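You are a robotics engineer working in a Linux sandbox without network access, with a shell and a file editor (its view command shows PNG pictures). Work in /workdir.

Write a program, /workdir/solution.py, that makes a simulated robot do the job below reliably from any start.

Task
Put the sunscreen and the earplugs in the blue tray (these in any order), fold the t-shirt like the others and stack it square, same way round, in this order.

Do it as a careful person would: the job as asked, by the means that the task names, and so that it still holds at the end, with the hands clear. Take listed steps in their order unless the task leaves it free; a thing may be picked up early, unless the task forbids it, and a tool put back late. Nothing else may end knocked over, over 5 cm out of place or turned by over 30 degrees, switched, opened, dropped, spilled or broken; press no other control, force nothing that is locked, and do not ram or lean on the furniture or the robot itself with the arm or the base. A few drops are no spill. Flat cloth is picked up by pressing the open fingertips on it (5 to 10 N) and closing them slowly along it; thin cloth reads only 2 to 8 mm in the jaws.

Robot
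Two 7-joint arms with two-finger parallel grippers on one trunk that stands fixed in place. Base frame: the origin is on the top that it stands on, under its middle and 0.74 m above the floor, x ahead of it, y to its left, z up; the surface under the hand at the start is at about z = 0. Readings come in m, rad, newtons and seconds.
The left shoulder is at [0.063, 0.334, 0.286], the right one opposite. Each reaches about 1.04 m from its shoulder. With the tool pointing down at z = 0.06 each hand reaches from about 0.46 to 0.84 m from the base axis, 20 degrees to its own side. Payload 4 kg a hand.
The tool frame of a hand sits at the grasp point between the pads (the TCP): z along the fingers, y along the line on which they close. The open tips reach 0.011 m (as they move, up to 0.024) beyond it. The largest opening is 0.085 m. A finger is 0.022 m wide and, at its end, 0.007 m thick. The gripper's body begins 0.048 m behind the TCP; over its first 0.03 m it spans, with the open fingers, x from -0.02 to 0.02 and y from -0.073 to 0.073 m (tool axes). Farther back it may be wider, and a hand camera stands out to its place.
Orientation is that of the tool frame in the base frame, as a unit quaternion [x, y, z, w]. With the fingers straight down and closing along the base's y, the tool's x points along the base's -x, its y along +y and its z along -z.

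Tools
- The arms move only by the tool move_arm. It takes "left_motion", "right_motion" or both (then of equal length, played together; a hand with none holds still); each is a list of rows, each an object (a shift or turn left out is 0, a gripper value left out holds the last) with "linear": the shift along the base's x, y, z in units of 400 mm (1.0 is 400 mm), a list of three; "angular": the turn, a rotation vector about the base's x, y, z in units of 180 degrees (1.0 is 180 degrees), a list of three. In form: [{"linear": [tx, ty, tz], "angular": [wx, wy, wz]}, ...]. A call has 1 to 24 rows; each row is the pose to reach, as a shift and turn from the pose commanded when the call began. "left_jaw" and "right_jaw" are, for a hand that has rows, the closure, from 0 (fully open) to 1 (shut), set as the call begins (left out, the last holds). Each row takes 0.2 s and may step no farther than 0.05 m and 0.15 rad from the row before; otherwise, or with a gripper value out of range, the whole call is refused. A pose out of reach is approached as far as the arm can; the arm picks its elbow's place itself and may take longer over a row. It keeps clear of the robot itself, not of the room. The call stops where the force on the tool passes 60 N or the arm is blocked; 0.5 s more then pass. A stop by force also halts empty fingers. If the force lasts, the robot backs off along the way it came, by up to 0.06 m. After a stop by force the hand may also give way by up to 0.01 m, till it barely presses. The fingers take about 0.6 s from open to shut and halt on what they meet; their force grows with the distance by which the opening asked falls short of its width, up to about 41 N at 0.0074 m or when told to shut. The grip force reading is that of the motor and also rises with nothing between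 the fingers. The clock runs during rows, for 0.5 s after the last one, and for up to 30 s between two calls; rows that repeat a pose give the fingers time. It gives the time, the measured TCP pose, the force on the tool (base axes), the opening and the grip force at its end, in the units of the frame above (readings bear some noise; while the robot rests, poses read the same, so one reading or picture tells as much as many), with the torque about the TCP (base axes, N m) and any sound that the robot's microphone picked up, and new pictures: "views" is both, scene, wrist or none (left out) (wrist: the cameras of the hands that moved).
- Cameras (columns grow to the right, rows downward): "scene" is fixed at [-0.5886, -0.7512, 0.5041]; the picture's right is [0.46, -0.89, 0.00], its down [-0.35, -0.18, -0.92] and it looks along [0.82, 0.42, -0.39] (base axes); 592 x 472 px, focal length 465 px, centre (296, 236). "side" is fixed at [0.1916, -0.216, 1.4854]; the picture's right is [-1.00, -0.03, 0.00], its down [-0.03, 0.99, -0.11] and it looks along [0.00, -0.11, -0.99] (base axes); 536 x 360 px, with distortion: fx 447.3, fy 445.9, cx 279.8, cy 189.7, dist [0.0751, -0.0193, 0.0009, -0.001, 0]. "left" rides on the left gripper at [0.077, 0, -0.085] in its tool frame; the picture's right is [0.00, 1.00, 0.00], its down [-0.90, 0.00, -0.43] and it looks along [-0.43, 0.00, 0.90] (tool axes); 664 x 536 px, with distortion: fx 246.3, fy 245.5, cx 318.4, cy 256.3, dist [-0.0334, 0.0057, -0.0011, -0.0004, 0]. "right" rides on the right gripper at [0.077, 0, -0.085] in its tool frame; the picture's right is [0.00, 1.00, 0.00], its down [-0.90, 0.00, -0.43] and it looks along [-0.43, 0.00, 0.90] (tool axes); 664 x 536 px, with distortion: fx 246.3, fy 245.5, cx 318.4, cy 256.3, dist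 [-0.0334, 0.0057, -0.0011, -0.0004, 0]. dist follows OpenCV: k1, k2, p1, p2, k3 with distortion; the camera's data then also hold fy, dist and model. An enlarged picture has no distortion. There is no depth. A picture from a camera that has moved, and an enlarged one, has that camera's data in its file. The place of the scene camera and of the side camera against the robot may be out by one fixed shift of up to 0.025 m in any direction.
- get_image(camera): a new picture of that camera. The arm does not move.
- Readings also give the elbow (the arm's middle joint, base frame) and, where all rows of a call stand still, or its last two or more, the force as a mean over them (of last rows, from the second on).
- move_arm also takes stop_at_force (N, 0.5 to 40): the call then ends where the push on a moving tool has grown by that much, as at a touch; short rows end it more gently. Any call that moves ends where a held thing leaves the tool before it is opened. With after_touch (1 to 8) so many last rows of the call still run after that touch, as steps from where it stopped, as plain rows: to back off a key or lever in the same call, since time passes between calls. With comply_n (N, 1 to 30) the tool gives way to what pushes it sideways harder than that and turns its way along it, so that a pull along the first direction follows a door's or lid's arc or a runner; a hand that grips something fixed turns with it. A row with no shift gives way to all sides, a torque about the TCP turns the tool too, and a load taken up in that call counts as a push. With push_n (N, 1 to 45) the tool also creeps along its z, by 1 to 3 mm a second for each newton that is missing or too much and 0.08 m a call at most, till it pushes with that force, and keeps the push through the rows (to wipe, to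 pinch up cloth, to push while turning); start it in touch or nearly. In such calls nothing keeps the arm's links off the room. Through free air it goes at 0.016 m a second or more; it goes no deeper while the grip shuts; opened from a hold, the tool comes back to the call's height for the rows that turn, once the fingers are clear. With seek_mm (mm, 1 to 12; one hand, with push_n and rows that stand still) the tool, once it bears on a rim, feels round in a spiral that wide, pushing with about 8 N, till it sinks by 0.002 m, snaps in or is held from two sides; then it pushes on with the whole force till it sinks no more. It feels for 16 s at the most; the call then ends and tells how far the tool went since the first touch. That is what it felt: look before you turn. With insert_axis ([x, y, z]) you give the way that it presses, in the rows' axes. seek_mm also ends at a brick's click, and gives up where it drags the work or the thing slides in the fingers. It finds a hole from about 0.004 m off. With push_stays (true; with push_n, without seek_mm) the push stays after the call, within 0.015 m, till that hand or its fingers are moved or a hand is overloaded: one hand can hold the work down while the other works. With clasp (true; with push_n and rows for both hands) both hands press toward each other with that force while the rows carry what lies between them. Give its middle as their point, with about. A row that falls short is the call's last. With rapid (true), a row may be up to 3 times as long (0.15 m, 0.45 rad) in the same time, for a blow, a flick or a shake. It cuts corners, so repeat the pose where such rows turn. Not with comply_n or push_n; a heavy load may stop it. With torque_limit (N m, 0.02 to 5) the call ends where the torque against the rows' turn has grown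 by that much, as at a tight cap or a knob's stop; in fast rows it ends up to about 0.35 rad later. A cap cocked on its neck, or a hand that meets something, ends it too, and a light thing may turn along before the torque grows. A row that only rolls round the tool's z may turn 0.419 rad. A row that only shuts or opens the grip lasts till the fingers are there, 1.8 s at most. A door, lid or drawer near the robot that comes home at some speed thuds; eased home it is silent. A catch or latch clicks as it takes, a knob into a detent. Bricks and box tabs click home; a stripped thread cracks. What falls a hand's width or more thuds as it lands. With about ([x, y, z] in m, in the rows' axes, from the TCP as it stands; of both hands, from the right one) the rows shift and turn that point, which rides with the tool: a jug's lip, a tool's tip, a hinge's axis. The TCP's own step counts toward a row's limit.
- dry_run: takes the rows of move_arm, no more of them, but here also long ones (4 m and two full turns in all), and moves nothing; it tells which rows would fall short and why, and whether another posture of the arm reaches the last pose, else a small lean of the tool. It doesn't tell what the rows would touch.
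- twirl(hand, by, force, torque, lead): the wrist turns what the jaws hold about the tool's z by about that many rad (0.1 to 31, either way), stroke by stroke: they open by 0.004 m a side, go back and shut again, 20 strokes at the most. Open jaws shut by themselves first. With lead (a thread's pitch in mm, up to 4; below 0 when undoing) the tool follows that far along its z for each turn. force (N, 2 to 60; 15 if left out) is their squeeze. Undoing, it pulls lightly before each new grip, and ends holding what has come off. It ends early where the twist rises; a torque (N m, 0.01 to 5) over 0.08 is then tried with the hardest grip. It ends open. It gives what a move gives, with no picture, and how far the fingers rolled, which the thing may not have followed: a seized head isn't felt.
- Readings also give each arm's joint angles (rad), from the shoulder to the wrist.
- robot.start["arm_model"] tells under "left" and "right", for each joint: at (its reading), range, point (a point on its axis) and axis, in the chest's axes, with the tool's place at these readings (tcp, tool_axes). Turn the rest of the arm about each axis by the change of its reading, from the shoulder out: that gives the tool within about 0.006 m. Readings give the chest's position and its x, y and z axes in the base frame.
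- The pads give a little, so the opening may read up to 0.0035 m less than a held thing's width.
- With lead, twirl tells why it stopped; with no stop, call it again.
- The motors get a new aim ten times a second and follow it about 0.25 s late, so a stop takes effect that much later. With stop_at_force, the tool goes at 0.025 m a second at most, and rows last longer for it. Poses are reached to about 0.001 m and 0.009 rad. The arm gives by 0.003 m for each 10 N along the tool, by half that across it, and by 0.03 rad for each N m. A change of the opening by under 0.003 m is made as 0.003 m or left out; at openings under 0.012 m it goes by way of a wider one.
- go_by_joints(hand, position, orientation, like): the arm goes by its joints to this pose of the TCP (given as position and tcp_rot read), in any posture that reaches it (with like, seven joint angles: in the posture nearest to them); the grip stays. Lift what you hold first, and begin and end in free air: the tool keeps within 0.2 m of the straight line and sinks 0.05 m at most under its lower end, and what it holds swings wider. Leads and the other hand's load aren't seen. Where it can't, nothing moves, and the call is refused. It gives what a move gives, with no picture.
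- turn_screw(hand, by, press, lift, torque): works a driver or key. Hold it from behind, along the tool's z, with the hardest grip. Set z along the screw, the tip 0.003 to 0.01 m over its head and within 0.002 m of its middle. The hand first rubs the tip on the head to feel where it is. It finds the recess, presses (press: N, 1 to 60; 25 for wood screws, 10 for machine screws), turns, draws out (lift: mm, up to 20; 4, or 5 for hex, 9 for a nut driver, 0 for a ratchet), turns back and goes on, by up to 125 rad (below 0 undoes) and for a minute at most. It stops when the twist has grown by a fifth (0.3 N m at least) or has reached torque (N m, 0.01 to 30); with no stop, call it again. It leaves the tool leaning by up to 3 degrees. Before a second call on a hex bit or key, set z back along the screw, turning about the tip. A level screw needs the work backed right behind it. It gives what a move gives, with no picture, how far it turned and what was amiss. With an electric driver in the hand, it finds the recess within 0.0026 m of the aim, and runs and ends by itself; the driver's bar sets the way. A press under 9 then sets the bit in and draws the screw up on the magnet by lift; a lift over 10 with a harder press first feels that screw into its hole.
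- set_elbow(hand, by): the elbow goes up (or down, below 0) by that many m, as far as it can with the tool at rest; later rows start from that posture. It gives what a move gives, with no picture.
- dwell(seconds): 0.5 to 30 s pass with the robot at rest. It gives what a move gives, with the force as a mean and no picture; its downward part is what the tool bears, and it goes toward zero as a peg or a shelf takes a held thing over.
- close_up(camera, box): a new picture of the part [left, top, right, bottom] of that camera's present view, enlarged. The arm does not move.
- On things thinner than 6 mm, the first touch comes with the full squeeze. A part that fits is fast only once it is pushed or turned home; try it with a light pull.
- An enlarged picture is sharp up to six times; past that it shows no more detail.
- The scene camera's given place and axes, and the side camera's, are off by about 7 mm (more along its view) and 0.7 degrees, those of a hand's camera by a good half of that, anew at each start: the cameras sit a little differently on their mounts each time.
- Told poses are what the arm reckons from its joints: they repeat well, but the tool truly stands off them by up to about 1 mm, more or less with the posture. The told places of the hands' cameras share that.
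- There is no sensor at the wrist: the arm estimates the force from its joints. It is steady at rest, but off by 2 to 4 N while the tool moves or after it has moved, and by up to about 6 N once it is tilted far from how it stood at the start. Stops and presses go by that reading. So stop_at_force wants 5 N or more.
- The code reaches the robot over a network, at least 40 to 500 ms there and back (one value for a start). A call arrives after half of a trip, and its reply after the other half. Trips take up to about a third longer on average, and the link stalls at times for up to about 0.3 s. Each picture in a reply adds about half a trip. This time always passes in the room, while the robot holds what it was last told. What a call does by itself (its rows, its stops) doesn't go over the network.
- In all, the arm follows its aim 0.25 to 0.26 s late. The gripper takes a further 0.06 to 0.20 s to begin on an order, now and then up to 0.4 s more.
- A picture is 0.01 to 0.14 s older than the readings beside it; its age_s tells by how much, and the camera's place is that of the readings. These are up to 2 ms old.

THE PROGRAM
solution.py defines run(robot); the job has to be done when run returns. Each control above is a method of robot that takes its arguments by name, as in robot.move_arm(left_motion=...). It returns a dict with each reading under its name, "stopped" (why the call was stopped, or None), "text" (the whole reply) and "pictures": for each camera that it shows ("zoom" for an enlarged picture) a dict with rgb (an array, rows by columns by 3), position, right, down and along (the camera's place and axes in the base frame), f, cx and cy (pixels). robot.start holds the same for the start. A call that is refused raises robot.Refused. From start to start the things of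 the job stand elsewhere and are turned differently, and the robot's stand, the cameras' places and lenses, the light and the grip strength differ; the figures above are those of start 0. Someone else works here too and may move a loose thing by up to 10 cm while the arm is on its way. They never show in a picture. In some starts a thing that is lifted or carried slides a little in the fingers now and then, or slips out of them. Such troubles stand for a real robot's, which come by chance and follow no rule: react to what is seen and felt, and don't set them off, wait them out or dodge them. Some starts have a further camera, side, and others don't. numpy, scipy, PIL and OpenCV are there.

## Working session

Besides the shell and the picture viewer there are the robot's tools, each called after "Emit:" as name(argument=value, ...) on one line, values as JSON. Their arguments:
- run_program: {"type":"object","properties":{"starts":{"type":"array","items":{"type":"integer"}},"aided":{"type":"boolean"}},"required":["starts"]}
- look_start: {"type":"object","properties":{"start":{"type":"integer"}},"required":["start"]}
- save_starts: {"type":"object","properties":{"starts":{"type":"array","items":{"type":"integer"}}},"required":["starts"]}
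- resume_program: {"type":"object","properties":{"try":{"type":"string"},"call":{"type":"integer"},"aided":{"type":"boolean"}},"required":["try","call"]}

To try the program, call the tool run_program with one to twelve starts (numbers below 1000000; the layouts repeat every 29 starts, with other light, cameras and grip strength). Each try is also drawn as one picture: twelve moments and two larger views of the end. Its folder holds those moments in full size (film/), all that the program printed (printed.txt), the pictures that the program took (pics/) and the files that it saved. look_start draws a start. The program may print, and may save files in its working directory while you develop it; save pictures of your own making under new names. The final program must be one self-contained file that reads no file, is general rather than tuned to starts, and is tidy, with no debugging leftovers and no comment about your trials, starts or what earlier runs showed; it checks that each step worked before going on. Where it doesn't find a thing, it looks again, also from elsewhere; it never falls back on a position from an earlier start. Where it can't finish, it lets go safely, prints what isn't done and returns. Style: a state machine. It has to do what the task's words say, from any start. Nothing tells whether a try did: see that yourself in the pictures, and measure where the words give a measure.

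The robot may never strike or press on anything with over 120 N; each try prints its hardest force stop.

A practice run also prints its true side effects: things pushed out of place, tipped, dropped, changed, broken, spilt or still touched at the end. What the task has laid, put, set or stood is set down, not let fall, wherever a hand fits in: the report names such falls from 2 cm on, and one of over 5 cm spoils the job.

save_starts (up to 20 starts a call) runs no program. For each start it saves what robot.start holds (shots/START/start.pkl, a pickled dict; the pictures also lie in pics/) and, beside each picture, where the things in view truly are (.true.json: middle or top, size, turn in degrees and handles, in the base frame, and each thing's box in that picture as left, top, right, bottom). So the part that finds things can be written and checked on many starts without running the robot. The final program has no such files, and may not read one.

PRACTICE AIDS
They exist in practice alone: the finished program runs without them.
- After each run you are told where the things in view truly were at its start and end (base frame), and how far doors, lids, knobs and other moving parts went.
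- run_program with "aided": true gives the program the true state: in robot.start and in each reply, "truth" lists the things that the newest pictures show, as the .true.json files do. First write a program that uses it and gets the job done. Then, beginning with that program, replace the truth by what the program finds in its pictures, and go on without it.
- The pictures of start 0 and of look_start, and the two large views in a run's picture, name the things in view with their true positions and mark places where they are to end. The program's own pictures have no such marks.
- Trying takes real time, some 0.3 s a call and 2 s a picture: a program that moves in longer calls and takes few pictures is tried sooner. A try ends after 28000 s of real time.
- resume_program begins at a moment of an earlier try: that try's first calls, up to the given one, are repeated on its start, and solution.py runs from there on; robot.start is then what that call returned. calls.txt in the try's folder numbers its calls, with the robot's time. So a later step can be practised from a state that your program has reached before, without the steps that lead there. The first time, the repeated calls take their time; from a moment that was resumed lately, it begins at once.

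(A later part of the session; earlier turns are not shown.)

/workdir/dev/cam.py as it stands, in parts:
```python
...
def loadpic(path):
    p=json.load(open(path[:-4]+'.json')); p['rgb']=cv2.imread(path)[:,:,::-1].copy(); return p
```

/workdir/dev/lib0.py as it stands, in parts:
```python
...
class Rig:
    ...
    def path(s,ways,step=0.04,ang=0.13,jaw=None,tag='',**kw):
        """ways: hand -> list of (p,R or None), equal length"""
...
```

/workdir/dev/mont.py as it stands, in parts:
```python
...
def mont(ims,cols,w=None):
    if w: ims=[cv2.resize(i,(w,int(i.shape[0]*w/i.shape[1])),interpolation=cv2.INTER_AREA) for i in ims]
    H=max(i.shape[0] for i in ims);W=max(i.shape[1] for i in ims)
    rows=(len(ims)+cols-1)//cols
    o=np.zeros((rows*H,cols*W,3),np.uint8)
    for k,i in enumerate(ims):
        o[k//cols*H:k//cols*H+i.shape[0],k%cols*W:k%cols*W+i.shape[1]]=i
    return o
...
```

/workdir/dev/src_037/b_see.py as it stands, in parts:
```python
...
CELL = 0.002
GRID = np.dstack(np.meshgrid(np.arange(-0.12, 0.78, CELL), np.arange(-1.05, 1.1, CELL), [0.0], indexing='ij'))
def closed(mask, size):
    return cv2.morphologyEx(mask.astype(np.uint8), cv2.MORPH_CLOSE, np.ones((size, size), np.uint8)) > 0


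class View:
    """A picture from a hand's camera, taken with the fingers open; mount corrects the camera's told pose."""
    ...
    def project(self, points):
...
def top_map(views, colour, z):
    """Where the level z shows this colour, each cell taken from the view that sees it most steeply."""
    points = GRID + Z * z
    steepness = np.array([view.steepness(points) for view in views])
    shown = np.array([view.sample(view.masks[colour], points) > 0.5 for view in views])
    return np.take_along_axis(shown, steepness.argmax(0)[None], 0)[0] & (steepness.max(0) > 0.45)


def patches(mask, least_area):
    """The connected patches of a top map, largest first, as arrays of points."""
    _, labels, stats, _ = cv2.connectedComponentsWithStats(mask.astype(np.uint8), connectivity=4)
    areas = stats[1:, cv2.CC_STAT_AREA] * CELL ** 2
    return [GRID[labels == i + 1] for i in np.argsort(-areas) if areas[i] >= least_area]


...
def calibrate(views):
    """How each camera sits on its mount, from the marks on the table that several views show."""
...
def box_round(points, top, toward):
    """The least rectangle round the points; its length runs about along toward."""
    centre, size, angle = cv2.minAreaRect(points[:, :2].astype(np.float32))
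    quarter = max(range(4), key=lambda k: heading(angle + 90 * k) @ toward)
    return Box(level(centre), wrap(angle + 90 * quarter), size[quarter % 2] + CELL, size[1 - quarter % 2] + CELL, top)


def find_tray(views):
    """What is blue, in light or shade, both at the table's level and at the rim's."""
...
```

```bash
cd /workdir/dev; cat src/c_plan.py; sed -n 1,260p src/d_job.py
```

```text
# ---------------------------------------------------------------- planning a grasp and a place

HOVER = 0.21


def approach(point, rot):
    """The poses that lead to a grip or a release: hovering, just short of it, and there."""
    short = point - 0.085 * rot.apply(Z)
    return [(level(short, max(short[2], HOVER)), rot), (short, rot), (point, rot)]


def hand_room(poses, obstacles, opening):
    balls = np.concatenate([hand_balls(p, rot, opening) for p, rot in poses])
    return min(clearance(balls, obstacles), (balls[:, 2] - balls[:, 3]).min() + 0.012)


def clear_posture(hand, poses, obstacles):
    """Joint angles for the first pose, in a posture that suits all the poses; None if there is none."""
    for flip, swivel in itertools.product((False, True), (0, 20, -20, 40, -40, 60, -60)):
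        postures = [posture(hand, p, rot, swivel, flip) for p, rot in poses]
        if any(p is None for p in postures):
            return None
        joints = np.array([p[0] for p in postures])
        if ((np.abs(joints) < JOINT_LIMITS - (0.2, 0.2, 0.2, 0.03, 0.25, 0.12, 0.25)).all()
                and np.ptp(joints[:, 4], axis=0) < 1.5
                and clearance(np.concatenate([p[1] for p in postures]), obstacles) > 0.02):
            return joints[0]
    return None


def grasps(hand, item, obstacles):
    """Ways for this hand to take the item with level jaws, best first: (cost, poses, joints)."""
    if item.stands():
        towards = [(toward, 0) for toward in range(0, 360, 15)]
    else:
        towards = [(azimuth(end * item.axis) + askew, askew) for end in (1, -1) for askew in (0, -15, 15)]
    found = []
    for lean, (toward, askew), turn in itertools.product((0, 15, 30, 42, 54), towards, (180, 0)):
        if lean == 0 and turn == 0:
            continue
        poses = approach(item.grip_point(), down(toward + turn, lean * heading(toward)))
        room = hand_room(poses, obstacles, FULL_OPENING)
        joints = clear_posture(hand, poses, obstacles) if room > 0.008 else None
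        if joints is not None:
            strain = 4 * abs(joints[2]) + 4 * abs(joints[4]) + 3 * abs(joints[6])
            found.append((0.5 * lean + 1.5 * abs(askew) + strain + 1200 * max(0.035 - room, 0), poses, joints))
    return sorted(found, key=lambda way: way[0])


def places(hand, item, grip, tray, wish, obstacles):
    """Ways to set the item down in the tray as it lay, best first: (cost, turn, poses, joints)."""
    point, rot = grip
    height = point[2] - item.centre[2] + item.height() + 0.004
    swing = azimuth(tray.centre - SHOULDER[hand]) - azimuth(point - WRIST * rot.apply(Z) - SHOULDER[hand])
    ways = itertools.product((-0.055, -0.03, 0.03, 0.055), (-0.025, 0, 0.025), range(-165, 166, 15))
    found = []
    for along, across, turn in ways:
        spot = tray.point(along, across, height)
        a, b, radius = item.capsule()
        ends = about_z(turn).apply([a - point, (a + b) / 2 - point, b - point]) + spot
        if (min(tray.room(end) for end in ends) < radius + 0.014
                or clearance(np.c_[ends, [radius] * 3], obstacles) < 0.015):
            continue
        poses = [(level(spot, HOVER), about_z(turn) * rot)] + approach(spot, about_z(turn) * rot)[1:]
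        room = hand_room(poses, obstacles + tray.rim(), 2 * item.kind.radius + 0.018)
        joints = clear_posture(hand, poses, obstacles) if room > 0.006 else None
        if joints is not None:
            strain = 0.1 * abs(turn - wrap(swing)) + 4 * abs(joints[4]) + 3 * abs(joints[6])
            found.append((300 * norm(level(spot - wish)) + strain + 1500 * max(0.022 - room, 0), turn, poses, joints))
    return sorted(found, key=lambda way: way[0])


def carries(hand, item, grip, place, turn, obstacles, tray, cloth):
    """Low paths from the grip to just above the place, the item staying as it lay; those beside the cloth first."""
    (start, rot), goal, base = grip, place[0], level(SHOULDER[hand])
    a, b, radius = item.capsule()
    ends = rot.inv().apply([a - start, b - start])
    first, last = level(start) - base, level(goal) - base
    found = []
    for lift, bulge in itertools.product((0.045, 0.06, 0.09, 0.14), (-0.16, -0.12, -0.08, -0.04, 0.0, 0.08, 0.16)):
        poses, over_cloth = [], 0
        for k in np.linspace(0, 1, 13):
            distance = norm(first) + (norm(last) - norm(first)) * k + bulge * np.sin(np.pi * k)
            point = base + distance * heading(azimuth(first) + wrap(azimuth(last) - azimuth(first)) * k)
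            by_cloth = (np.linalg.norm(cloth - point, axis=1) < 0.06).any()
            over_cloth += by_cloth
            height = max(lift, 0.06 * by_cloth, (tray.top + item.slack()) * (tray.room(point) > -0.1))
            poses.append((level(point, start[2] + height), about_z(turn * k) * rot))
        load = np.concatenate([np.c_[r.apply(ends) + p, [radius] * 2] for p, r in poses])
        if (clearance(load, obstacles) > 0.008 and hand_room(poses, obstacles, 2 * item.kind.radius) > 0.008
                and all(posture(hand, *pose) for pose in poses)):
            tight = clearance(load - (0, 0, item.slack(), 0), obstacles) < 0
            found.append((0.5 * over_cloth + 1.5 * tight + 30 * lift + 5 * abs(bulge), poses))
    return [[{hand: pose} for pose in poses] for _, poses in sorted(found, key=lambda way: way[0])]


def level_pinch(hand, point, yaw, turning_cost):
    """The yaw and lean, as near to this yaw and to upright as the reach allows, that keep both fingertips level."""
    point = level(point, 0.025)
    ways = itertools.product(range(-60, 61, 4), range(-32, 33, 2))
    for turn, lean in sorted(ways, key=lambda way: (abs(way[0]) > 28, turning_cost * abs(way[0]) + abs(way[1]))):
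        hold = yaw + turn, lean * heading(yaw + turn)
        pose = pivoted(point, down(*hold))
        if posture(hand, *pose) and clearance(hand_balls(*pose), COLUMNS) > 0.06:
            return hold
    raise Hopeless('the cloth lies out of reach')


# ---------------------------------------------------------------- the job

# Places to look from, for the left hand and the right one: x, y, z, yaw.
TOUR = [((0.45, 0.62, 0.42, 180), (0.45, -0.58, 0.42, 180)),
        ((0.45, 0.22, 0.42, 180), (0.45, -0.18, 0.42, 180)),
        ((0.27, 0.15, 0.32, 125), (0.27, -0.15, 0.32, 235)),
        ((0.36, 0.40, 0.38, 230), (0.27, -0.58, 0.34, 150))]
SECOND_TOUR = [((0.30, 0.68, 0.36, 215), (0.25, -0.80, 0.36, 130)),
               ((0.55, 0.45, 0.38, 180), (0.55, -0.62, 0.38, 180)),
               ((0.55, 0.10, 0.38, 160), (0.45, -0.35, 0.30, 180)),
               ((0.25, 0.04, 0.30, 165), (0.33, -0.45, 0.30, 205))]
PARKED = {'left': (vec(0.40, 0.66, 0.35), down(200)), 'right': (vec(0.25, -0.78, 0.35), down(130))}
LOOK = 0.42
TRAY_SPOTS = {'sunscreen': (-0.055, -0.02), 'earplugs': (0.055, 0.0)}

# The shirt's right fold line: how far from the hem's corner, how far from the middle, how long between the hands.
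FOLD_FROM_HEM_CORNER, FOLD_FROM_MIDDLE, FOLD_LINE = 0.1, 0.139, 0.635
# Laying the hanging shirt in a zigzag: how far the hands are short of where they let go, and their height.
ZIGZAG_OUT = ((0.053, 0.513), (0.053, 0.513), (0.053, 0.493), (0.171, 0.386), (0.293, 0.303))
ZIGZAG_BACK = ((0.21, 0.24), (0.093, 0.123), (0.0, 0.03))
# The cross fold: how far from the collar, how far apart the hands take it, and how much they stretch it.
CROSS_FOLD, SPAN, STRETCH = 0.37, 0.178, 0.014
# Laying the doubled shirt on the pile: how far the hands are short of the pile's end, and how high over it.
LAYING = ((0.19, 0.194), (0.06, 0.074), (0.0, 0.038))
# How much nearer to the collar a hand pinches when it is the far one, so that the two halves hang in line.
SKEW = {'left': 0.0, 'right': 0.005}
# Pinches that are tilted inward by this many degrees keep the hanging sides from unrolling.
CURL = {'left': 16, 'right': 20}
# The largest y of the pile at which both hands reach over it.
BOTH_HANDS_REACH = 0.51
# Rounds of tucking: what overhang calls for it, and how far the fingers go in, since the cloth springs back.
TUCKS = ((0.01, 0.031), (0.013, 0.039), (0.015, 0.039))
# The least opening of jaws that hold a pinch of the spread shirt, and of the shirt with a side folded under it.
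SINGLE, DOUBLE = 0.0028, 0.005
# How far the folded shirt's size and place may differ from the pile's, and how far a part of it may stick out.
NEAT, STICKING_OUT = 0.025, 0.015
DEV = dict(items=1)  #D


class Job:
    """A state machine: each state is a method that returns the next one."""

    def __init__(self, robot):
        self.rig = Rig(robot)
        self.tries = Counter()
        self.holding = set()
        self.items = dict.fromkeys(TRAY_SPOTS)
        self.mounts = self.tray = self.cloth = self.pile = self.pile_home = self.pattern = self.strip = None
        self.shirt_step = self.fold_sides
        self.flaw = 'the t-shirt is not folded and stacked'

    def count(self, step, most):
        self.tries[step] += 1
        if self.tries[step] > most:
            raise Hopeless('%s did not work in %d tries' % (step, most))

    # ------------------------------------------------------------ looking

    def settle(self, stage):
        """Bring the hands to a stage with the elbows up and the wrists unwound."""
        waiting = list(stage)
        for hand in waiting * 2:
            if hand in waiting and self.rig.swing(hand, stage[hand]):
                waiting.remove(hand)
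        for hand in waiting:
            self.rig.go({hand: stage[hand]})

    def view(self, hand):
        return View(hand, self.rig.picture(hand), self.mounts[hand] if self.mounts else np.zeros(6))

    def look(self, settle=False, **places):
        """Pictures from straight above these places."""
        stage = {hand: reach(hand, level(place, LOOK) - X * 0.03, 180) for hand, place in places.items()}
        if settle:
            self.settle(stage)
        self.rig.go(stage, opening=dict.fromkeys(stage, FULL_OPENING))
        return [self.view(hand) for hand in stage]

    def tour(self, stops):
        stages = [{hand: reach(hand, vec(*s[:3]), s[3]) for hand, s in zip(HANDS, pair)} for pair in stops]
        self.settle(stages[0])
        views = []
        for stage in stages:
            self.rig.go(stage, opening=dict.fromkeys(HANDS, FULL_OPENING))
            views += [self.view(hand) for hand in HANDS]
        return views

    def unstowed(self):
        return [name for name, item in self.items.items()
                if item is None or self.tray is None or self.tray.room(item.centre) < item.kind.radius - 0.005]

    def survey(self):
        """Find everything on the table and choose the next step."""
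        views = []
        for stops, least, last_tray in ((TOUR, 0.6, None), (SECOND_TOUR, 0.42, self.tray)):
            views += self.tour(stops)
            self.mounts = self.mounts or calibrate(views)
            self.tray, self.pile = find_tray(views) or last_tray, self.pile or find_pile(views)
            sunscreen = find_item(SUNSCREEN, views, least)
            self.items = {'sunscreen': sunscreen, 'earplugs': find_item(EARPLUGS, views, least, sunscreen)}
            things = dict(self.items, tray=self.tray, pile=self.pile)
            missing = [name for name, thing in things.items() if thing is None]
            if not missing:
                self.cloth = loose_cloth(views, self.pile)[::20]
                note(self.tray, self.pile, self.items)  #D
                variants(self, globals())  #D
                if not DEV['items']: return self.shirt_step  #D
                return self.stow if self.unstowed() else self.shirt_step
        raise Trouble('not found: ' + ', '.join(missing))

    # ------------------------------------------------------------ the things for the tray

    def hover_to_stow(self, item):
        """Bring a hand over the item; gives the hand, its approach, its carry and its way into the tray."""
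        rig, wish = self.rig, self.tray.point(*TRAY_SPOTS[item.kind.name])
        others = [other.capsule() for other in self.items.values() if other is not item]
        for hand in ('right', 'left'):
            self.settle({OTHER[hand]: PARKED[OTHER[hand]]})
            obstacles = TRUNK + COLUMNS + others + rig.links(OTHER[hand])
            for _, grip, joints in grasps(hand, item, obstacles + self.tray.rim())[:10]:
                spots = places(hand, item, grip[-1], self.tray, wish, obstacles)
                descent = [{hand: pose} for pose in grip[1:]]
                if not (spots and rig.swing(hand, grip[0], joints) and rig.can_reach(*descent)):
                    continue
                for _, turn, place, _ in spots[:30:3]:
                    for carry in carries(hand, item, grip[-1], place[-1], turn, obstacles, self.tray, self.cloth)[:2]:
                        if rig.can_reach(*descent, *carry, {hand: place[-1]}, {hand: place[1]}):
                            return hand, grip, carry, place
        raise Trouble('no way to bring the %s to the tray' % item.kind.name)

    def still_there(self, hand, item):
        views = [self.view(hand)]
        found = refined(rated(replace(item), views), views)
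        note('still', round(found.score, 2), found.centre - item.centre)  #D
        return found.score > 0.3 and norm(found.centre - item.centre) < 0.012

    def stow(self):
        rig, name = self.rig, self.unstowed()[0]
        self.count('stowing the ' + name, 6)
        item = self.items[name]
        hand, (hover, short, grip), carry, (above, beside, place) = self.hover_to_stow(item)
        halfway = (short[0] + grip[0]) / 2, grip[1]
        arrived = (rig.move({hand: short}) and self.still_there(hand, item)
                   and rig.move({hand: halfway}, stop_at_force=10) and self.still_there(hand, item)
                   and rig.move({hand: grip}, stop_at_force=10) and self.still_there(hand, item))
        if arrived:
            rig.stay([hand], opening={hand: 0.0})
        if not arrived or abs(rig.opening(hand) - 2 * item.kind.radius) > 0.012:
            print('missed', name, arrived, rig.opening(hand))  #D
            rig.stay([hand], opening={hand: FULL_OPENING})
            rig.move({hand: short}, {hand: hover}, step=0.03)
            return self.survey
        self.holding = {hand}
        held, poses = rig.opening(hand), [stage[hand] for stage in carry]
        for k in range(0, len(poses), 4):
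            # Jaws that have closed further hold the thing higher up, so it hangs lower.
            least = grip[0][2] + item.slack() + 0.035 if rig.opening(hand) < held - 0.003 else 0
            rig.go(*[{hand: (level(point, max(point[2], least)), rot)} for point, rot in poses[k:k + 4]], step=0.04)
        rig.go({hand: (place[0] + Z * item.slack(), place[1])}, step=0.025)
        self.set_down(hand, place[0][2] - 0.008)
        rig.move({hand: beside}, {hand: above}, step=0.03)
        return self.survey

    def set_down(self, hand, lowest):
        """Lower what the hand holds till it rests, and loosen the fingers."""
        rig = self.rig
        point, rot = rig.pose(hand)
        for force in (6, 10):
            rig.move({hand: (level(point, lowest), rot)}, stop_at_force=force)
            if rig.pose(hand)[0][2] < lowest + 0.016:
                break
        rig.stay([hand], opening={hand: rig.opening(hand) + 0.018})
        self.holding.discard(hand)

    # ------------------------------------------------------------ folding

    def pinch(self, hand, point, hold, opening, force, thickness):
        """Press the open fingertips on the cloth at the point and close them, till they have a good hold."""
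        rig = self.rig
        for more, least in enumerate((thickness, thickness, SINGLE)):
            rig.go({hand: reach(hand, point + Z * 0.1, *hold)}, opening={hand: opening + 0.006 * more})
            rig.go({hand: reach(hand, point + Z * 0.031, *hold)})
            push = force + 1.5 * more + float(np.clip(rig.push(hand), 0, 5))
            for _ in range(4):
                height = rig.pose(hand)[0][2]
                rig.stay([hand], 4, push_n=push)
                if height - rig.pose(hand)[0][2] < 0.0008:
                    break
            self.holding.add(hand)
            rig.stay([hand], push_n=push, opening={hand: 0.0})
            print('pinch', hand, round(push, 1), round(rig.opening(hand) * 1000, 1))  #D
            if rig.opening(hand) > least:
                return
            rig.stay([hand], opening={hand: opening})
        raise Trouble('the fingers caught no cloth')

    def carry_cloth(self, *stages, **options):
        self.rig.go(*stages, shortfalls=10, **options)
        if min(self.rig.opening(hand) for hand in self.holding) < 0.001:
            raise Trouble('the cloth slipped out of the fingers')

    def let_go(self):
        print('held', [round(self.rig.opening(hand) * 1000, 1) for hand in HANDS])  #D
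        self.rig.stay(HANDS, opening=dict.fromkeys(HANDS, 0.053))
        self.holding.clear()
        self.rig.go(self.rig.shifted(HANDS, Z * 0.1), step=0.04, shortfalls=3)

    def spread_shirt(self):
        middle, views = self.cloth[:, 1].mean() if len(self.cloth) else 0.0, []
        for x, left, right in ((0.33, 0.2, -0.12), (0.53, 0.15, -0.2), (0.42, 0.28, -0.05), (0.42, 0.05, -0.28)):
            views += self.look(not views, left=vec(x, middle + left), right=vec(x, middle + right))
            shirt = find_shirt(views, self.pile) if len(views) > 2 else None
            if shirt:
                return shirt
        raise Hopeless('the t-shirt does not lie spread out')

    def fold_sides(self):
        """Lift the shirt by its right fold line and lay it in a zigzag, so that both sides end up under it."""
        self.count('folding the sides', 3)
        rig, shirt = self.rig, self.spread_shirt()
        hem = shirt.inside_edge(shirt.corner + FOLD_FROM_HEM_CORNER * shirt.across, shirt.hemward, 0.027)
        shoulder = shirt.inside_edge(shirt.collar - FOLD_FROM_MIDDLE * shirt.across, -shirt.hemward, 0.026)
        note('hem', hem, 'shoulder', shoulder)  #D
        way = 1 if hem[1] > -0.28 else -1
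        hem_hand, shoulder_hand = HANDS[::way]
        yaw = azimuth(shirt.hemward) + 180
        holds = {hem_hand: level_pinch(hem_hand, hem, yaw, 0.6),
                 shoulder_hand: level_pinch(shoulder_hand, shoulder, yaw + 10, 0.6)}
        note(holds)  #D

        self.settle({hem_hand: PARKED[hem_hand]})
        rig.go({shoulder_hand: reach(shoulder_hand, shoulder + Z * 0.2, *holds[shoulder_hand])})
        self.pinch(shoulder_hand, shoulder, holds[shoulder_hand], 0.052, 6, SINGLE)
        if way < 0:
            # Make room for the other arm.
            shoulder = shoulder + vec(0.02, 0.06, 0)
            holds[shoulder_hand] = holds[shoulder_hand][0], 20 * heading(-130)
            raised = reach(shoulder_hand, shoulder + Z * 0.07, *holds[shoulder_hand])
            self.carry_cloth({shoulder_hand: raised}, step=0.03)
        rig.go({hem_hand: reach(hem_hand, hem + Z * 0.24, *holds[hem_hand])})
        self.pinch(hem_hand, hem, holds[hem_hand], 0.052, 5, SINGLE)

        if way > 0:
            release = vec(0.605, self.tray.centre[1] + self.tray.width / 2 + 0.365, 0)
        else:
            release = vec(0.32, min(p[1] for p, _, _ in self.pile.rim()) - 0.375, 0)
        direction = azimuth(hem - shoulder)

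        def line(middle, length, turned, lean=0.0):
            turn = (90 * way - direction) * turned
            ends = {hem_hand: 1, shoulder_hand: -1}
            return {hand: reach(hand, middle + ends[hand] * heading(direction + turn) * length / 2,
                                holds[hand][0] + turn, holds[hand][1] * (1 - turned) + lean * X) for hand in HANDS}

        def zigzag(points):
            return [line(release + vec(-way * short, 0, z), FOLD_LINE, 1, np.interp(z, (0.3, 0.5), (0, 25)))
                    for short, z in points]
```

```bash
cd /workdir/dev; sed -n 1,290p src/b_see.py; cat t3029.py; cat ttray.py
```

```text
# ---------------------------------------------------------------- the things

@dataclass
class Kind:
    """A round thing: parts are (colour, from, to, radius at from, radius at to) along its axis."""
    name: str
    radius: float
    length: float
    parts: tuple


SUNSCREEN = Kind('sunscreen', 0.021, 0.112, (('white', 0, 0.016, 0.02, 0.02),
                                             ('label', 0.016, 0.066, 0.02, 0.02),
                                             ('white', 0.066, 0.088, 0.02, 0.018),
                                             ('cap', 0.092, 0.112, 0.0125, 0.0125)))
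EARPLUGS = Kind('earplugs', 0.0255, 0.046, (('yellow', 0, 0.046, 0.021, 0.025),))


@dataclass
class Item:
    kind: Kind
    centre: np.ndarray
    axis: np.ndarray
    score: float = 0.0

    def stands(self):
        return self.axis[2] > 0.5

    def height(self):
        """Of its centre over what it rests on."""
        return self.kind.length / 2 if self.stands() else self.kind.radius

    def capsule(self):
        half = self.axis * (self.kind.length - self.kind.radius) / 2
        return self.centre - half, self.centre + half, self.kind.radius + 0.003

    def grip_point(self):
        return self.centre + Z * max(self.height() - 0.038, 0.009)

    def slack(self):
        """How far it can slide down in the fingers and still be held."""
        return self.centre[2] + self.height() - self.grip_point()[2] + 0.02


@dataclass
class Box:
    """A level box on the table; yaw is the azimuth of its length."""
    centre: np.ndarray
    yaw: float
    length: float
    width: float
    top: float

    def point(self, along, across, z=0.0):
        return level(self.centre, z) + heading(self.yaw) * along + heading(self.yaw + 90) * across

    def local(self, points):
        return (points[..., :2] - self.centre[:2]) @ np.c_[heading(self.yaw)[:2], heading(self.yaw + 90)[:2]]

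    def room(self, points):
        """How far inside the outline the points lie."""
        return (vec(self.length, self.width) / 2 - np.abs(self.local(points))).min(-1)

    def rim(self):
        corners = [self.point(a * self.length / 2, b * self.width / 2, self.top - 0.003)
                   for a, b in ((1, 1), (1, -1), (-1, -1), (-1, 1))]
        return [(a, b, 0.005) for a, b in zip(corners, corners[1:] + corners[:1])]


# ---------------------------------------------------------------- seeing

CELL = 0.002
GRID = np.dstack(np.meshgrid(np.arange(-0.12, 0.78, CELL), np.arange(-1.05, 1.1, CELL), [0.0], indexing='ij'))


def closed(mask, size):
    return cv2.morphologyEx(mask.astype(np.uint8), cv2.MORPH_CLOSE, np.ones((size, size), np.uint8)) > 0


class View:
    """A picture from a hand's camera, taken with the fingers open; mount corrects the camera's told pose."""

    def __init__(self, hand, picture, mount):
        self.hand, self.rgb = hand, np.ascontiguousarray(picture['rgb'])
        self.told = vec(*picture['position']), np.array([picture[k] for k in ('right', 'down', 'along')], float)
        self.focal = vec(picture['f'], picture.get('fy') or picture['f'])
        self.middle = vec(picture['cx'], picture['cy'])
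        self.dist = np.zeros(5) if picture.get('dist') is None else vec(*picture['dist'])
        self.place(mount)
        rows, columns = np.indices(self.rgb.shape[:2])
        grasp_point = self.project(self.told[0] + vec(0, 0.0327, 0.11) @ self.told[1])
        x, y = np.abs(columns - grasp_point[0]) / self.focal[0], (rows - grasp_point[1]) / self.focal[1]
        self.free = (y < 0.72 * np.maximum(x - 0.46, 0) - 0.13) | ((x < 0.33) & (y < 0.38))
        self.burnt = (self.rgb[..., 0] > 245) & (self.rgb[..., 1] > 225)
        hue, saturation, value = cv2.split(cv2.cvtColor(self.rgb.astype(np.float32) / 255, cv2.COLOR_RGB2HSV))
        warm = (hue < 70) & (value > 0.18)
        blue = (hue > 200) & (hue < 240) & (saturation > 0.33) & (value > 0.24)
        _, spots, stats, _ = cv2.connectedComponentsWithStats(blue.astype(np.uint8))
        self.masks = {'orange': ((hue < 33) | (hue > 350)) & (saturation > 0.46) & (value > 0.13),
                      'yellow': closed(warm & ((hue > 37) & (saturation > 0.6) | (hue > 48) & (saturation > 0.4)), 5),
                      'label': closed(warm & ((hue > 33) & (saturation > 0.52) | (hue > 44) & (saturation > 0.28)), 7),
                      'white': (saturation < 0.33) & (value > 0.22),
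                      'blue': blue,
                      'tray': (hue > 200) & (hue < 240) & (saturation > 0.27) & (value > 0.1),
                      'cap': blue & (stats[spots, cv2.CC_STAT_AREA] < 2000)}

    def place(self, mount):
        position, axes = self.told
        self.position, self.axes = position + mount[:3] @ axes, Rot.from_rotvec(mount[3:]).as_matrix() @ axes

    def project(self, points):
        local = (points - self.position) @ self.axes.T
        x, y = np.moveaxis(local[..., :2] / np.maximum(local[..., 2:], 1e-3), -1, 0)
        k1, k2, p1, p2, k3 = self.dist
        r2 = x * x + y * y
        gain = 1 + r2 * (k1 + r2 * (k2 + r2 * k3))
        bent = np.stack([x * gain + 2 * p1 * x * y + p2 * (r2 + 2 * x * x),
                         y * gain + p1 * (r2 + 2 * y * y) + 2 * p2 * x * y], -1)
        return np.where((r2 < 4)[..., None], bent * self.focal + self.middle, -1000).astype(np.float32)

    def on_plane(self, pixels, z):
        """Where the rays through the pixels meet the level z."""
        ideal = (np.asarray(pixels, float).reshape(-1, 1, 2) - self.middle) / self.focal
        rays = np.c_[cv2.undistortPoints(ideal, np.eye(3), self.dist)[:, 0], np.ones(len(ideal))] @ self.axes
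        return self.position + rays * ((z - self.position[2]) / np.minimum(rays[:, 2:], -1e-3))

    def sample(self, image, points):
        return cv2.remap(image.astype(np.float32), self.project(points), None, cv2.INTER_LINEAR)

    def steepness(self, points):
        """The sine of the angle at which the camera sees the points; 0 where it doesn't."""
        rays = self.position - points
        return rays[..., 2] / np.linalg.norm(rays, axis=-1) * (self.sample(self.free, points) > 0.99)


def top_map(views, colour, z):
    """Where the level z shows this colour, each cell taken from the view that sees it most steeply."""
    points = GRID + Z * z
    steepness = np.array([view.steepness(points) for view in views])
    shown = np.array([view.sample(view.masks[colour], points) > 0.5 for view in views])
    return np.take_along_axis(shown, steepness.argmax(0)[None], 0)[0] & (steepness.max(0) > 0.45)


def patches(mask, least_area):
    """The connected patches of a top map, largest first, as arrays of points."""
    _, labels, stats, _ = cv2.connectedComponentsWithStats(mask.astype(np.uint8), connectivity=4)
    areas = stats[1:, cv2.CC_STAT_AREA] * CELL ** 2
    return [GRID[labels == i + 1] for i in np.argsort(-areas) if areas[i] >= least_area]


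def table_marks(view):
    """The fine pattern of the bare table from above, and where it can be used."""
    grey = view.sample(cv2.cvtColor(view.rgb, cv2.COLOR_RGB2GRAY), GRID)
    bare = (view.sample(view.masks['white'], GRID) > 0.9) & (view.steepness(GRID) > 0.65)
    pattern = cv2.GaussianBlur(grey, None, 1.0) - cv2.GaussianBlur(grey, None, 3.5)
    return pattern, cv2.erode(bare.astype(np.uint8), np.ones((23, 23), np.uint8))


def match_marks(first, second, half=9, search=9):
    """Pairs of grid places at which two views show the same mark."""
    usable = first[1] & second[1]
    usable[:half + search + 1] = usable[-half - search - 1:] = 0
    usable[:, :half + search + 1] = usable[:, -half - search - 1:] = 0
    corners = cv2.goodFeaturesToTrack(first[0], 40, 0.01, 12, mask=usable, blockSize=7)
    pairs = []
    for column, row in [] if corners is None else corners[:, 0].astype(int):
        patch, window = (image[row - r:row + r + 1, column - r:column + r + 1]
                         for image, r in ((first[0], half), (second[0], half + search)))
        fit = cv2.matchTemplate(window, patch, cv2.TM_CCOEFF_NORMED)
        i, j = np.unravel_index(fit.argmax(), fit.shape)
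        if fit[i, j] > 0.75 and 0 < min(i, j) and max(i, j) < 2 * search:
            peak = [(a - c) / (2 * (a - 2 * b + c) - 1e-9) for a, b, c in (fit[i - 1:i + 2, j], fit[i, j - 1:j + 2])]
            shift = CELL * vec(i - search + peak[0], j - search + peak[1], 0)
            pairs.append((GRID[row, column], GRID[row, column] + shift))
    return np.array(pairs).reshape(-1, 2, 3)


def calibrate(views):
    """How each camera sits on its mount, from the marks on the table that several views show."""
    marks, ties = [table_marks(view) for view in views], []
    for (i, a), (j, b) in itertools.combinations(enumerate(views), 2):
        pairs = match_marks(marks[i], marks[j])
        if len(pairs):
            ties.append((a, a.project(pairs[:, 0]), b, b.project(pairs[:, 1])))
    spread = np.tile([0.004] * 3 + [0.007] * 3, 2)

    def misfit(guess):
        for view in views:
            view.place((guess * spread).reshape(2, 6)[HANDS.index(view.hand)])
        gaps = [(a.on_plane(u, 0) - b.on_plane(v, 0))[:, :2].ravel() / 0.001 for a, u, b, v in ties]
        return np.concatenate(gaps + [guess])

    guess = np.zeros(12)
    for scale in (4.0, 1.5):
        guess = least_squares(misfit, guess, loss='cauchy', f_scale=scale, diff_step=1e-3).x
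    rest = misfit(guess)  #D
    note('calibrate', len(rest) // 2, np.round(np.percentile(np.abs(rest), [50, 80]), 2), np.round(guess, 1))  #D
    misfit(guess)
    return dict(zip(HANDS, (guess * spread).reshape(2, 6)))


def silhouettes(view, item):
    """The picture's window round the item and, in it, where each of its colours should show; None if out of view."""
    first = unit(np.cross(item.axis, X if item.stands() else Z))
    angles = np.arange(12)[:, None] * np.pi / 6
    ring = np.cos(angles) * first + np.sin(angles) * np.cross(item.axis, first)
    foot = item.centre - item.axis * item.kind.length / 2
    parts = sorted(item.kind.parts, key=lambda part: -norm(foot + item.axis * (part[1] + part[2]) / 2 - view.position))
    outlines = view.project(np.array([np.r_[foot + item.axis * a + ring * ra, foot + item.axis * b + ring * rb]
                                      for _, a, b, ra, rb in parts]))
    low, high = outlines.min((0, 1)), outlines.max((0, 1))
    if (low < 0).any() or (high > view.rgb.shape[1::-1]).any():
        return None
    margin = 0.25 * (high - low).min() + 2
    low, high = np.maximum(low - margin, 0).astype(int), (high + margin).astype(int)
    window = np.s_[low[1]:high[1], low[0]:high[0]]
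    drawn, colours = np.zeros(view.free[window].shape, np.uint8), sorted({part[0] for part in parts})
    for part, outline in zip(parts, outlines):
        hull = np.round((cv2.convexHull(outline) - low) * 8).astype(np.int32)
        cv2.fillConvexPoly(drawn, hull, colours.index(part[0]) + 1, shift=3)
    return window, {colour: (drawn == k + 1) & view.free[window] for k, colour in enumerate(colours)}


def rated(item, views):
    """The item, scored from 0 to 1 by how well each of its colours suits the views, burnt-out pixels aside."""
    counts = {part[0]: vec(8, 30) for part in item.kind.parts}
    for view in views:
        window, shapes = silhouettes(view, item) or (None, {})
        for colour, shape in shapes.items():
            stray = view.masks[colour][window] & view.free[window] & (colour != 'white')
            agreed = shape & view.masks['blue' if colour == 'cap' else colour][window]
            counts[colour] += agreed.sum(), (agreed | stray | shape & ~view.burnt[window]).sum()
    item.score = float(np.prod([a / b for a, b in counts.values()]) ** (1 / len(counts)))
    return item


def guesses(kind, view):
    """The item laid over each spot of its colours in the picture, standing and lying."""
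    for colour, a, b, _, _ in kind.parts:
        if colour == 'white':
            continue
        _, _, stats, centres = cv2.connectedComponentsWithStats((view.masks[colour] & view.free).astype(np.uint8))
        for pixel in centres[1:][stats[1:, cv2.CC_STAT_AREA] > 30]:
            for axis in [Z] + [heading(turn) for turn in range(0, 360, 20 if kind.length > 0.08 else 60)]:
                item = Item(kind, np.zeros(3), axis)
                offset = axis * (a + b - kind.length) / 2
                item.centre = view.on_plane(pixel, item.height() + offset[2])[0] - offset
                if GRID[0, 0, 0] < item.centre[0] < GRID[-1, 0, 0] and abs(item.centre[1]) < GRID[0, -1, 1]:
                    yield item


def refined(item, views):
    for step in (0.004, 0.002, 0.001):
        moves = [(s * step * d, 0) for s in (1, -1) for d in (X, Y, Z)[:2 + (len(views) > 1)]]
        moves += [] if item.stands() else [(0, 1500 * step), (0, -1500 * step)]
        for _ in range(8):
            near = [Item(item.kind, item.centre + shift, about_z(turn).apply(item.axis)) for shift, turn in moves]
            better = max((rated(each, views) for each in near if -0.001 < each.centre[2] - each.height() < 0.04),
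                         key=lambda each: each.score)
            if better.score <= item.score + 0.002:
                break
            item = better
    return item


def find_item(kind, views, least, beside=None):
    """The pose of the item that suits the views best, away from the one beside; None if none scores the least."""
    found = [rated(item, views) for view in views for item in guesses(kind, view)
             if beside is None or clearance(np.r_[item.centre, 0][None], [beside.capsule()]) > 0.012]
    found.sort(key=lambda item: -item.score)
    best = [refined(item, views) for stands in (True, False) for item in [i for i in found if i.stands() == stands][:2]]
    note('item', kind.name, [(np.round(i.centre, 3).tolist(), i.stands() or round(azimuth(i.axis)), round(i.score, 2)) for i in best])  #D
    good = [item for item in best if item.score > least]
    return max(good, key=lambda item: item.score + 0.04 * item.stands(), default=None)


def box_round(points, top, toward):
    """The least rectangle round the points; its length runs about along toward."""
    centre, size, angle = cv2.minAreaRect(points[:, :2].astype(np.float32))
    quarter = max(range(4), key=lambda k: heading(angle + 90 * k) @ toward)
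    return Box(level(centre), wrap(angle + 90 * quarter), size[quarter % 2] + CELL, size[1 - quarter % 2] + CELL, top)


def find_tray(views):
    """What is blue, in light or shade, both at the table's level and at the rim's."""
    for points in patches(closed(top_map(views, 'tray', 0.0) & top_map(views, 'tray', 0.038), 9), 0.018):
        tray = box_round(points, 0.04, X)
        if tray.width > tray.length:
import sys,glob,os; sys.path.insert(0,'/workdir/dev')
import m,cam; from m import *
m.note=lambda *a: None
d='/workdir/runs/034_start3029'
F=sorted(f for f in glob.glob(d+'/pics/*.png') if f.endswith(('left.png','right.png')) and not os.path.basename(f).startswith('000'))
H=lambda f:'left' if f.endswith('left.png') else 'right'
V=[View(H(f),cam.loadpic(f),np.zeros(6)) for f in F[:8]]; M=calibrate(V)
for lo,hi in ((85,96),(126,137)):
    V=[View(H(f),cam.loadpic(f),M[H(f)]) for f in F if lo<=int(os.path.basename(f)[:3])<=hi]
    tray=find_tray(V); s=find_item(SUNSCREEN,V,0.6); e=find_item(EARPLUGS,V,0.6,s)
    print(np.round(e.centre,3),e.stands() or round(azimuth(e.axis)),round(e.score,2))
    for hand in ('right','left'):
        ob=TRUNK+COLUMNS+[s.capsule()]
        for c,g,j in grasps(hand,e,ob+tray.rim())[:10]:
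            z=g[-1][1].apply(Z); print('  ',hand,round(c),'lean',round(np.degrees(np.arccos(-z[2]))),'to',round(azimuth(z)),'cam',round(azimuth(g[-1][1].apply(X))),np.round(j,1),'room',round(hand_room(g,ob,FULL_OPENING),3),len(places(hand,e,g[-1],tray,tray.point(0.055,0),ob)))
import sys,glob,os; sys.path.insert(0,'/workdir/dev')
import m,cam; from m import *; from mont import mont
m.note=lambda *a: None
d='/workdir/runs/036_start3046'
F=sorted(f for f in glob.glob(d+'/pics/*.png') if f.endswith(('left.png','right.png')) and not os.path.basename(f).startswith('000'))
H=lambda f:'left' if f.endswith('left.png') else 'right'
print([os.path.basename(f)[:5] for f in F[:48]])
V=[View(H(f),cam.loadpic(f),np.zeros(6)) for f in F[:8]]; M=calibrate(V); ims=[]
for lo in (0,11,22):
    V=[View(H(f),cam.loadpic(f),M[H(f)]) for f in F[lo:lo+8]]
    mask=closed(top_map(V,'blue',0.0)&top_map(V,'blue',0.038),9)
    print([(round(len(p)*CELL**2,4),box_round(p,0.04,X)) for p in patches(mask,0.002)])
    ims.append(cv2.resize(np.dstack([(mask*255).astype(np.uint8)]*3)[200:360,280:440][::-1,::-1],(400,400)))
    v=V[3]; P=GRID[200:360,280:440][::-1,::-1]; 
    ims.append(cv2.resize(cv2.remap(v.rgb[:,:,::-1].copy(),v.project(P+Z*0.02),None,cv2.INTER_LINEAR),(400,400)))
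    hsv=cv2.cvtColor(v.rgb.astype(np.float32)/255,cv2.COLOR_RGB2HSV); t=Box(vec(.44,-.33,0),0,.2,.15,0); Q=GRID[t.room(GRID)>0]
    print([np.round(np.percentile(v.sample(hsv[...,k],Q[None]),[5,25,50,75,95]),2) for k in range(3)])
cv2.imwrite('o.png',mont(ims[::2]+ims[1::2],3))
```

```bash
cd /workdir/dev; sed -n 286,310p src/b_see.py; cat > t3052.py <<'EOF'
import sys,glob,os; sys.path.insert(0,'/workdir/dev')
import m,cam; from m import *; from mont import mont
m.note=lambda *a: None
d='/workdir/runs/037_start3052'
F=sorted(f for f in glob.glob(d+'/pics/*.png') if f.endswith(('left.png','right.png')) and not os.path.basename(f).startswith('000'))
H=lambda f:'left' if f.endswith('left.png') else 'right'
print([os.path.basename(f)[:5] for f in F[:70]])
V=[View(H(f),cam.loadpic(f),np.zeros(6)) for f in F[:8]]; M=calibrate(V); ims=[]
for lo,hi in ((0,8),(0,16),(16,24)):
    V=[View(H(f),cam.loadpic(f),M[H(f)]) for f in F[lo:hi]]
    for col in ('tray','blue'):
        mask=closed(top_map(V,col,0.0)&top_map(V,col,0.038),9)
        print(lo,hi,col,[(round(len(p)*CELL**2,4),np.round([*box_round(p,0.04,X).centre[:2],box_round(p,0.04,X).length,box_round(p,0.04,X).width],3)) for p in patches(mask,0.002)])
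        ims.append(cv2.resize(np.dstack([(mask*255).astype(np.uint8)]*3)[170:390,80:300][::-1,::-1],(300,300)))
    print(find_tray(V))
    P=GRID[170:390,80:300][::-1,::-1]
    for v in (V[1],V[7]):
        ims.append(cv2.resize(cv2.remap(v.rgb[:,:,::-1].copy(),v.project(P+Z*0.02),None,cv2.INTER_LINEAR),(300,300)))
cv2.imwrite('o.png',mont(ims,4))
EOF
python build.py dev m.py a_base b_see c_plan d_job; python t3052.py
```

```text
def find_tray(views):
    """What is blue, in light or shade, both at the table's level and at the rim's."""
    for points in patches(closed(top_map(views, 'tray', 0.0) & top_map(views, 'tray', 0.038), 9), 0.018):
        tray = box_round(points, 0.04, X)
        if tray.width > tray.length:
            tray = box_round(points, 0.04, Y)
        if 0.19 < tray.length < 0.26 and 0.14 < tray.width < 0.21:
            return tray
    return None


def corners_of(points, tolerance):
    """The sides of the points' convex outline, as pairs of corners."""
    hull = cv2.approxPolyDP(cv2.convexHull(points[:, :2].astype(np.float32)), tolerance, True)[:, 0]
    return [(level(a), level(b)) for a, b in zip(hull, np.roll(hull, 1, axis=0))]


def find_collar(points, toward):
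    """Midway between the collar's tips, at the end of the cloth that lies toward this side; None if they don't show."""
    found = []
    for a, b in corners_of(points, 0.0025):
        along, middle = unit(b - a), (a + b) / 2
        if 0.11 < norm(b - a) < 0.19 and abs(along @ toward) < 0.3 and middle @ toward > (points @ toward).max() - 0.03:
            offsets = points - middle
            if np.linalg.norm(offsets[np.abs(offsets @ along) < 0.03], axis=1).min() > 0.005:
['006_l', '007_r', '010_l', '011_r', '013_l', '014_r', '017_l', '019_r', '024_l', '025_r', '028_l', '029_r', '032_l', '033_r', '035_l', '036_r', '045_l', '046_r', '049_l', '050_r', '053_l', '054_r', '056_l', '058_r', '066_r', '068_r', '071_r', '082_l', '083_r', '085_l', '086_r', '089_l', '090_r', '092_l', '093_r', '098_l', '099_r', '101_l', '102_r', '105_l', '106_r', '108_l', '109_r', '117_r', '119_r', '121_r', '136_l', '137_r', '139_l', '140_r', '142_l', '143_r', '146_l', '147_r', '156_l', '157_r', '159_l', '160_r', '163_l', '164_r', '166_l', '167_r', '172_l', '173_r', '175_l', '176_r', '178_l', '179_r', '181_l', '182_r']
0 8 tray [(0.0404, array([ 0.441, -0.663,  0.228,  0.212]))]
0 8 blue [(0.0388, array([ 0.441, -0.678,  0.224,  0.178]))]
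None
0 16 tray [(0.0399, array([ 0.441, -0.664,  0.228,  0.216]))]
0 16 blue [(0.0381, array([ 0.441, -0.678,  0.225,  0.177]))]
None
16 24 tray [(0.0402, array([ 0.441, -0.666,  0.224,  0.206]))]
16 24 blue [(0.0387, array([ 0.441, -0.678,  0.224,  0.178]))]
Box(centre=array([ 0.44099998, -0.66600001,  0.        ]), yaw=0.0, length=0.22399997305870056, width=0.20599999618530274, top=0.04)
```

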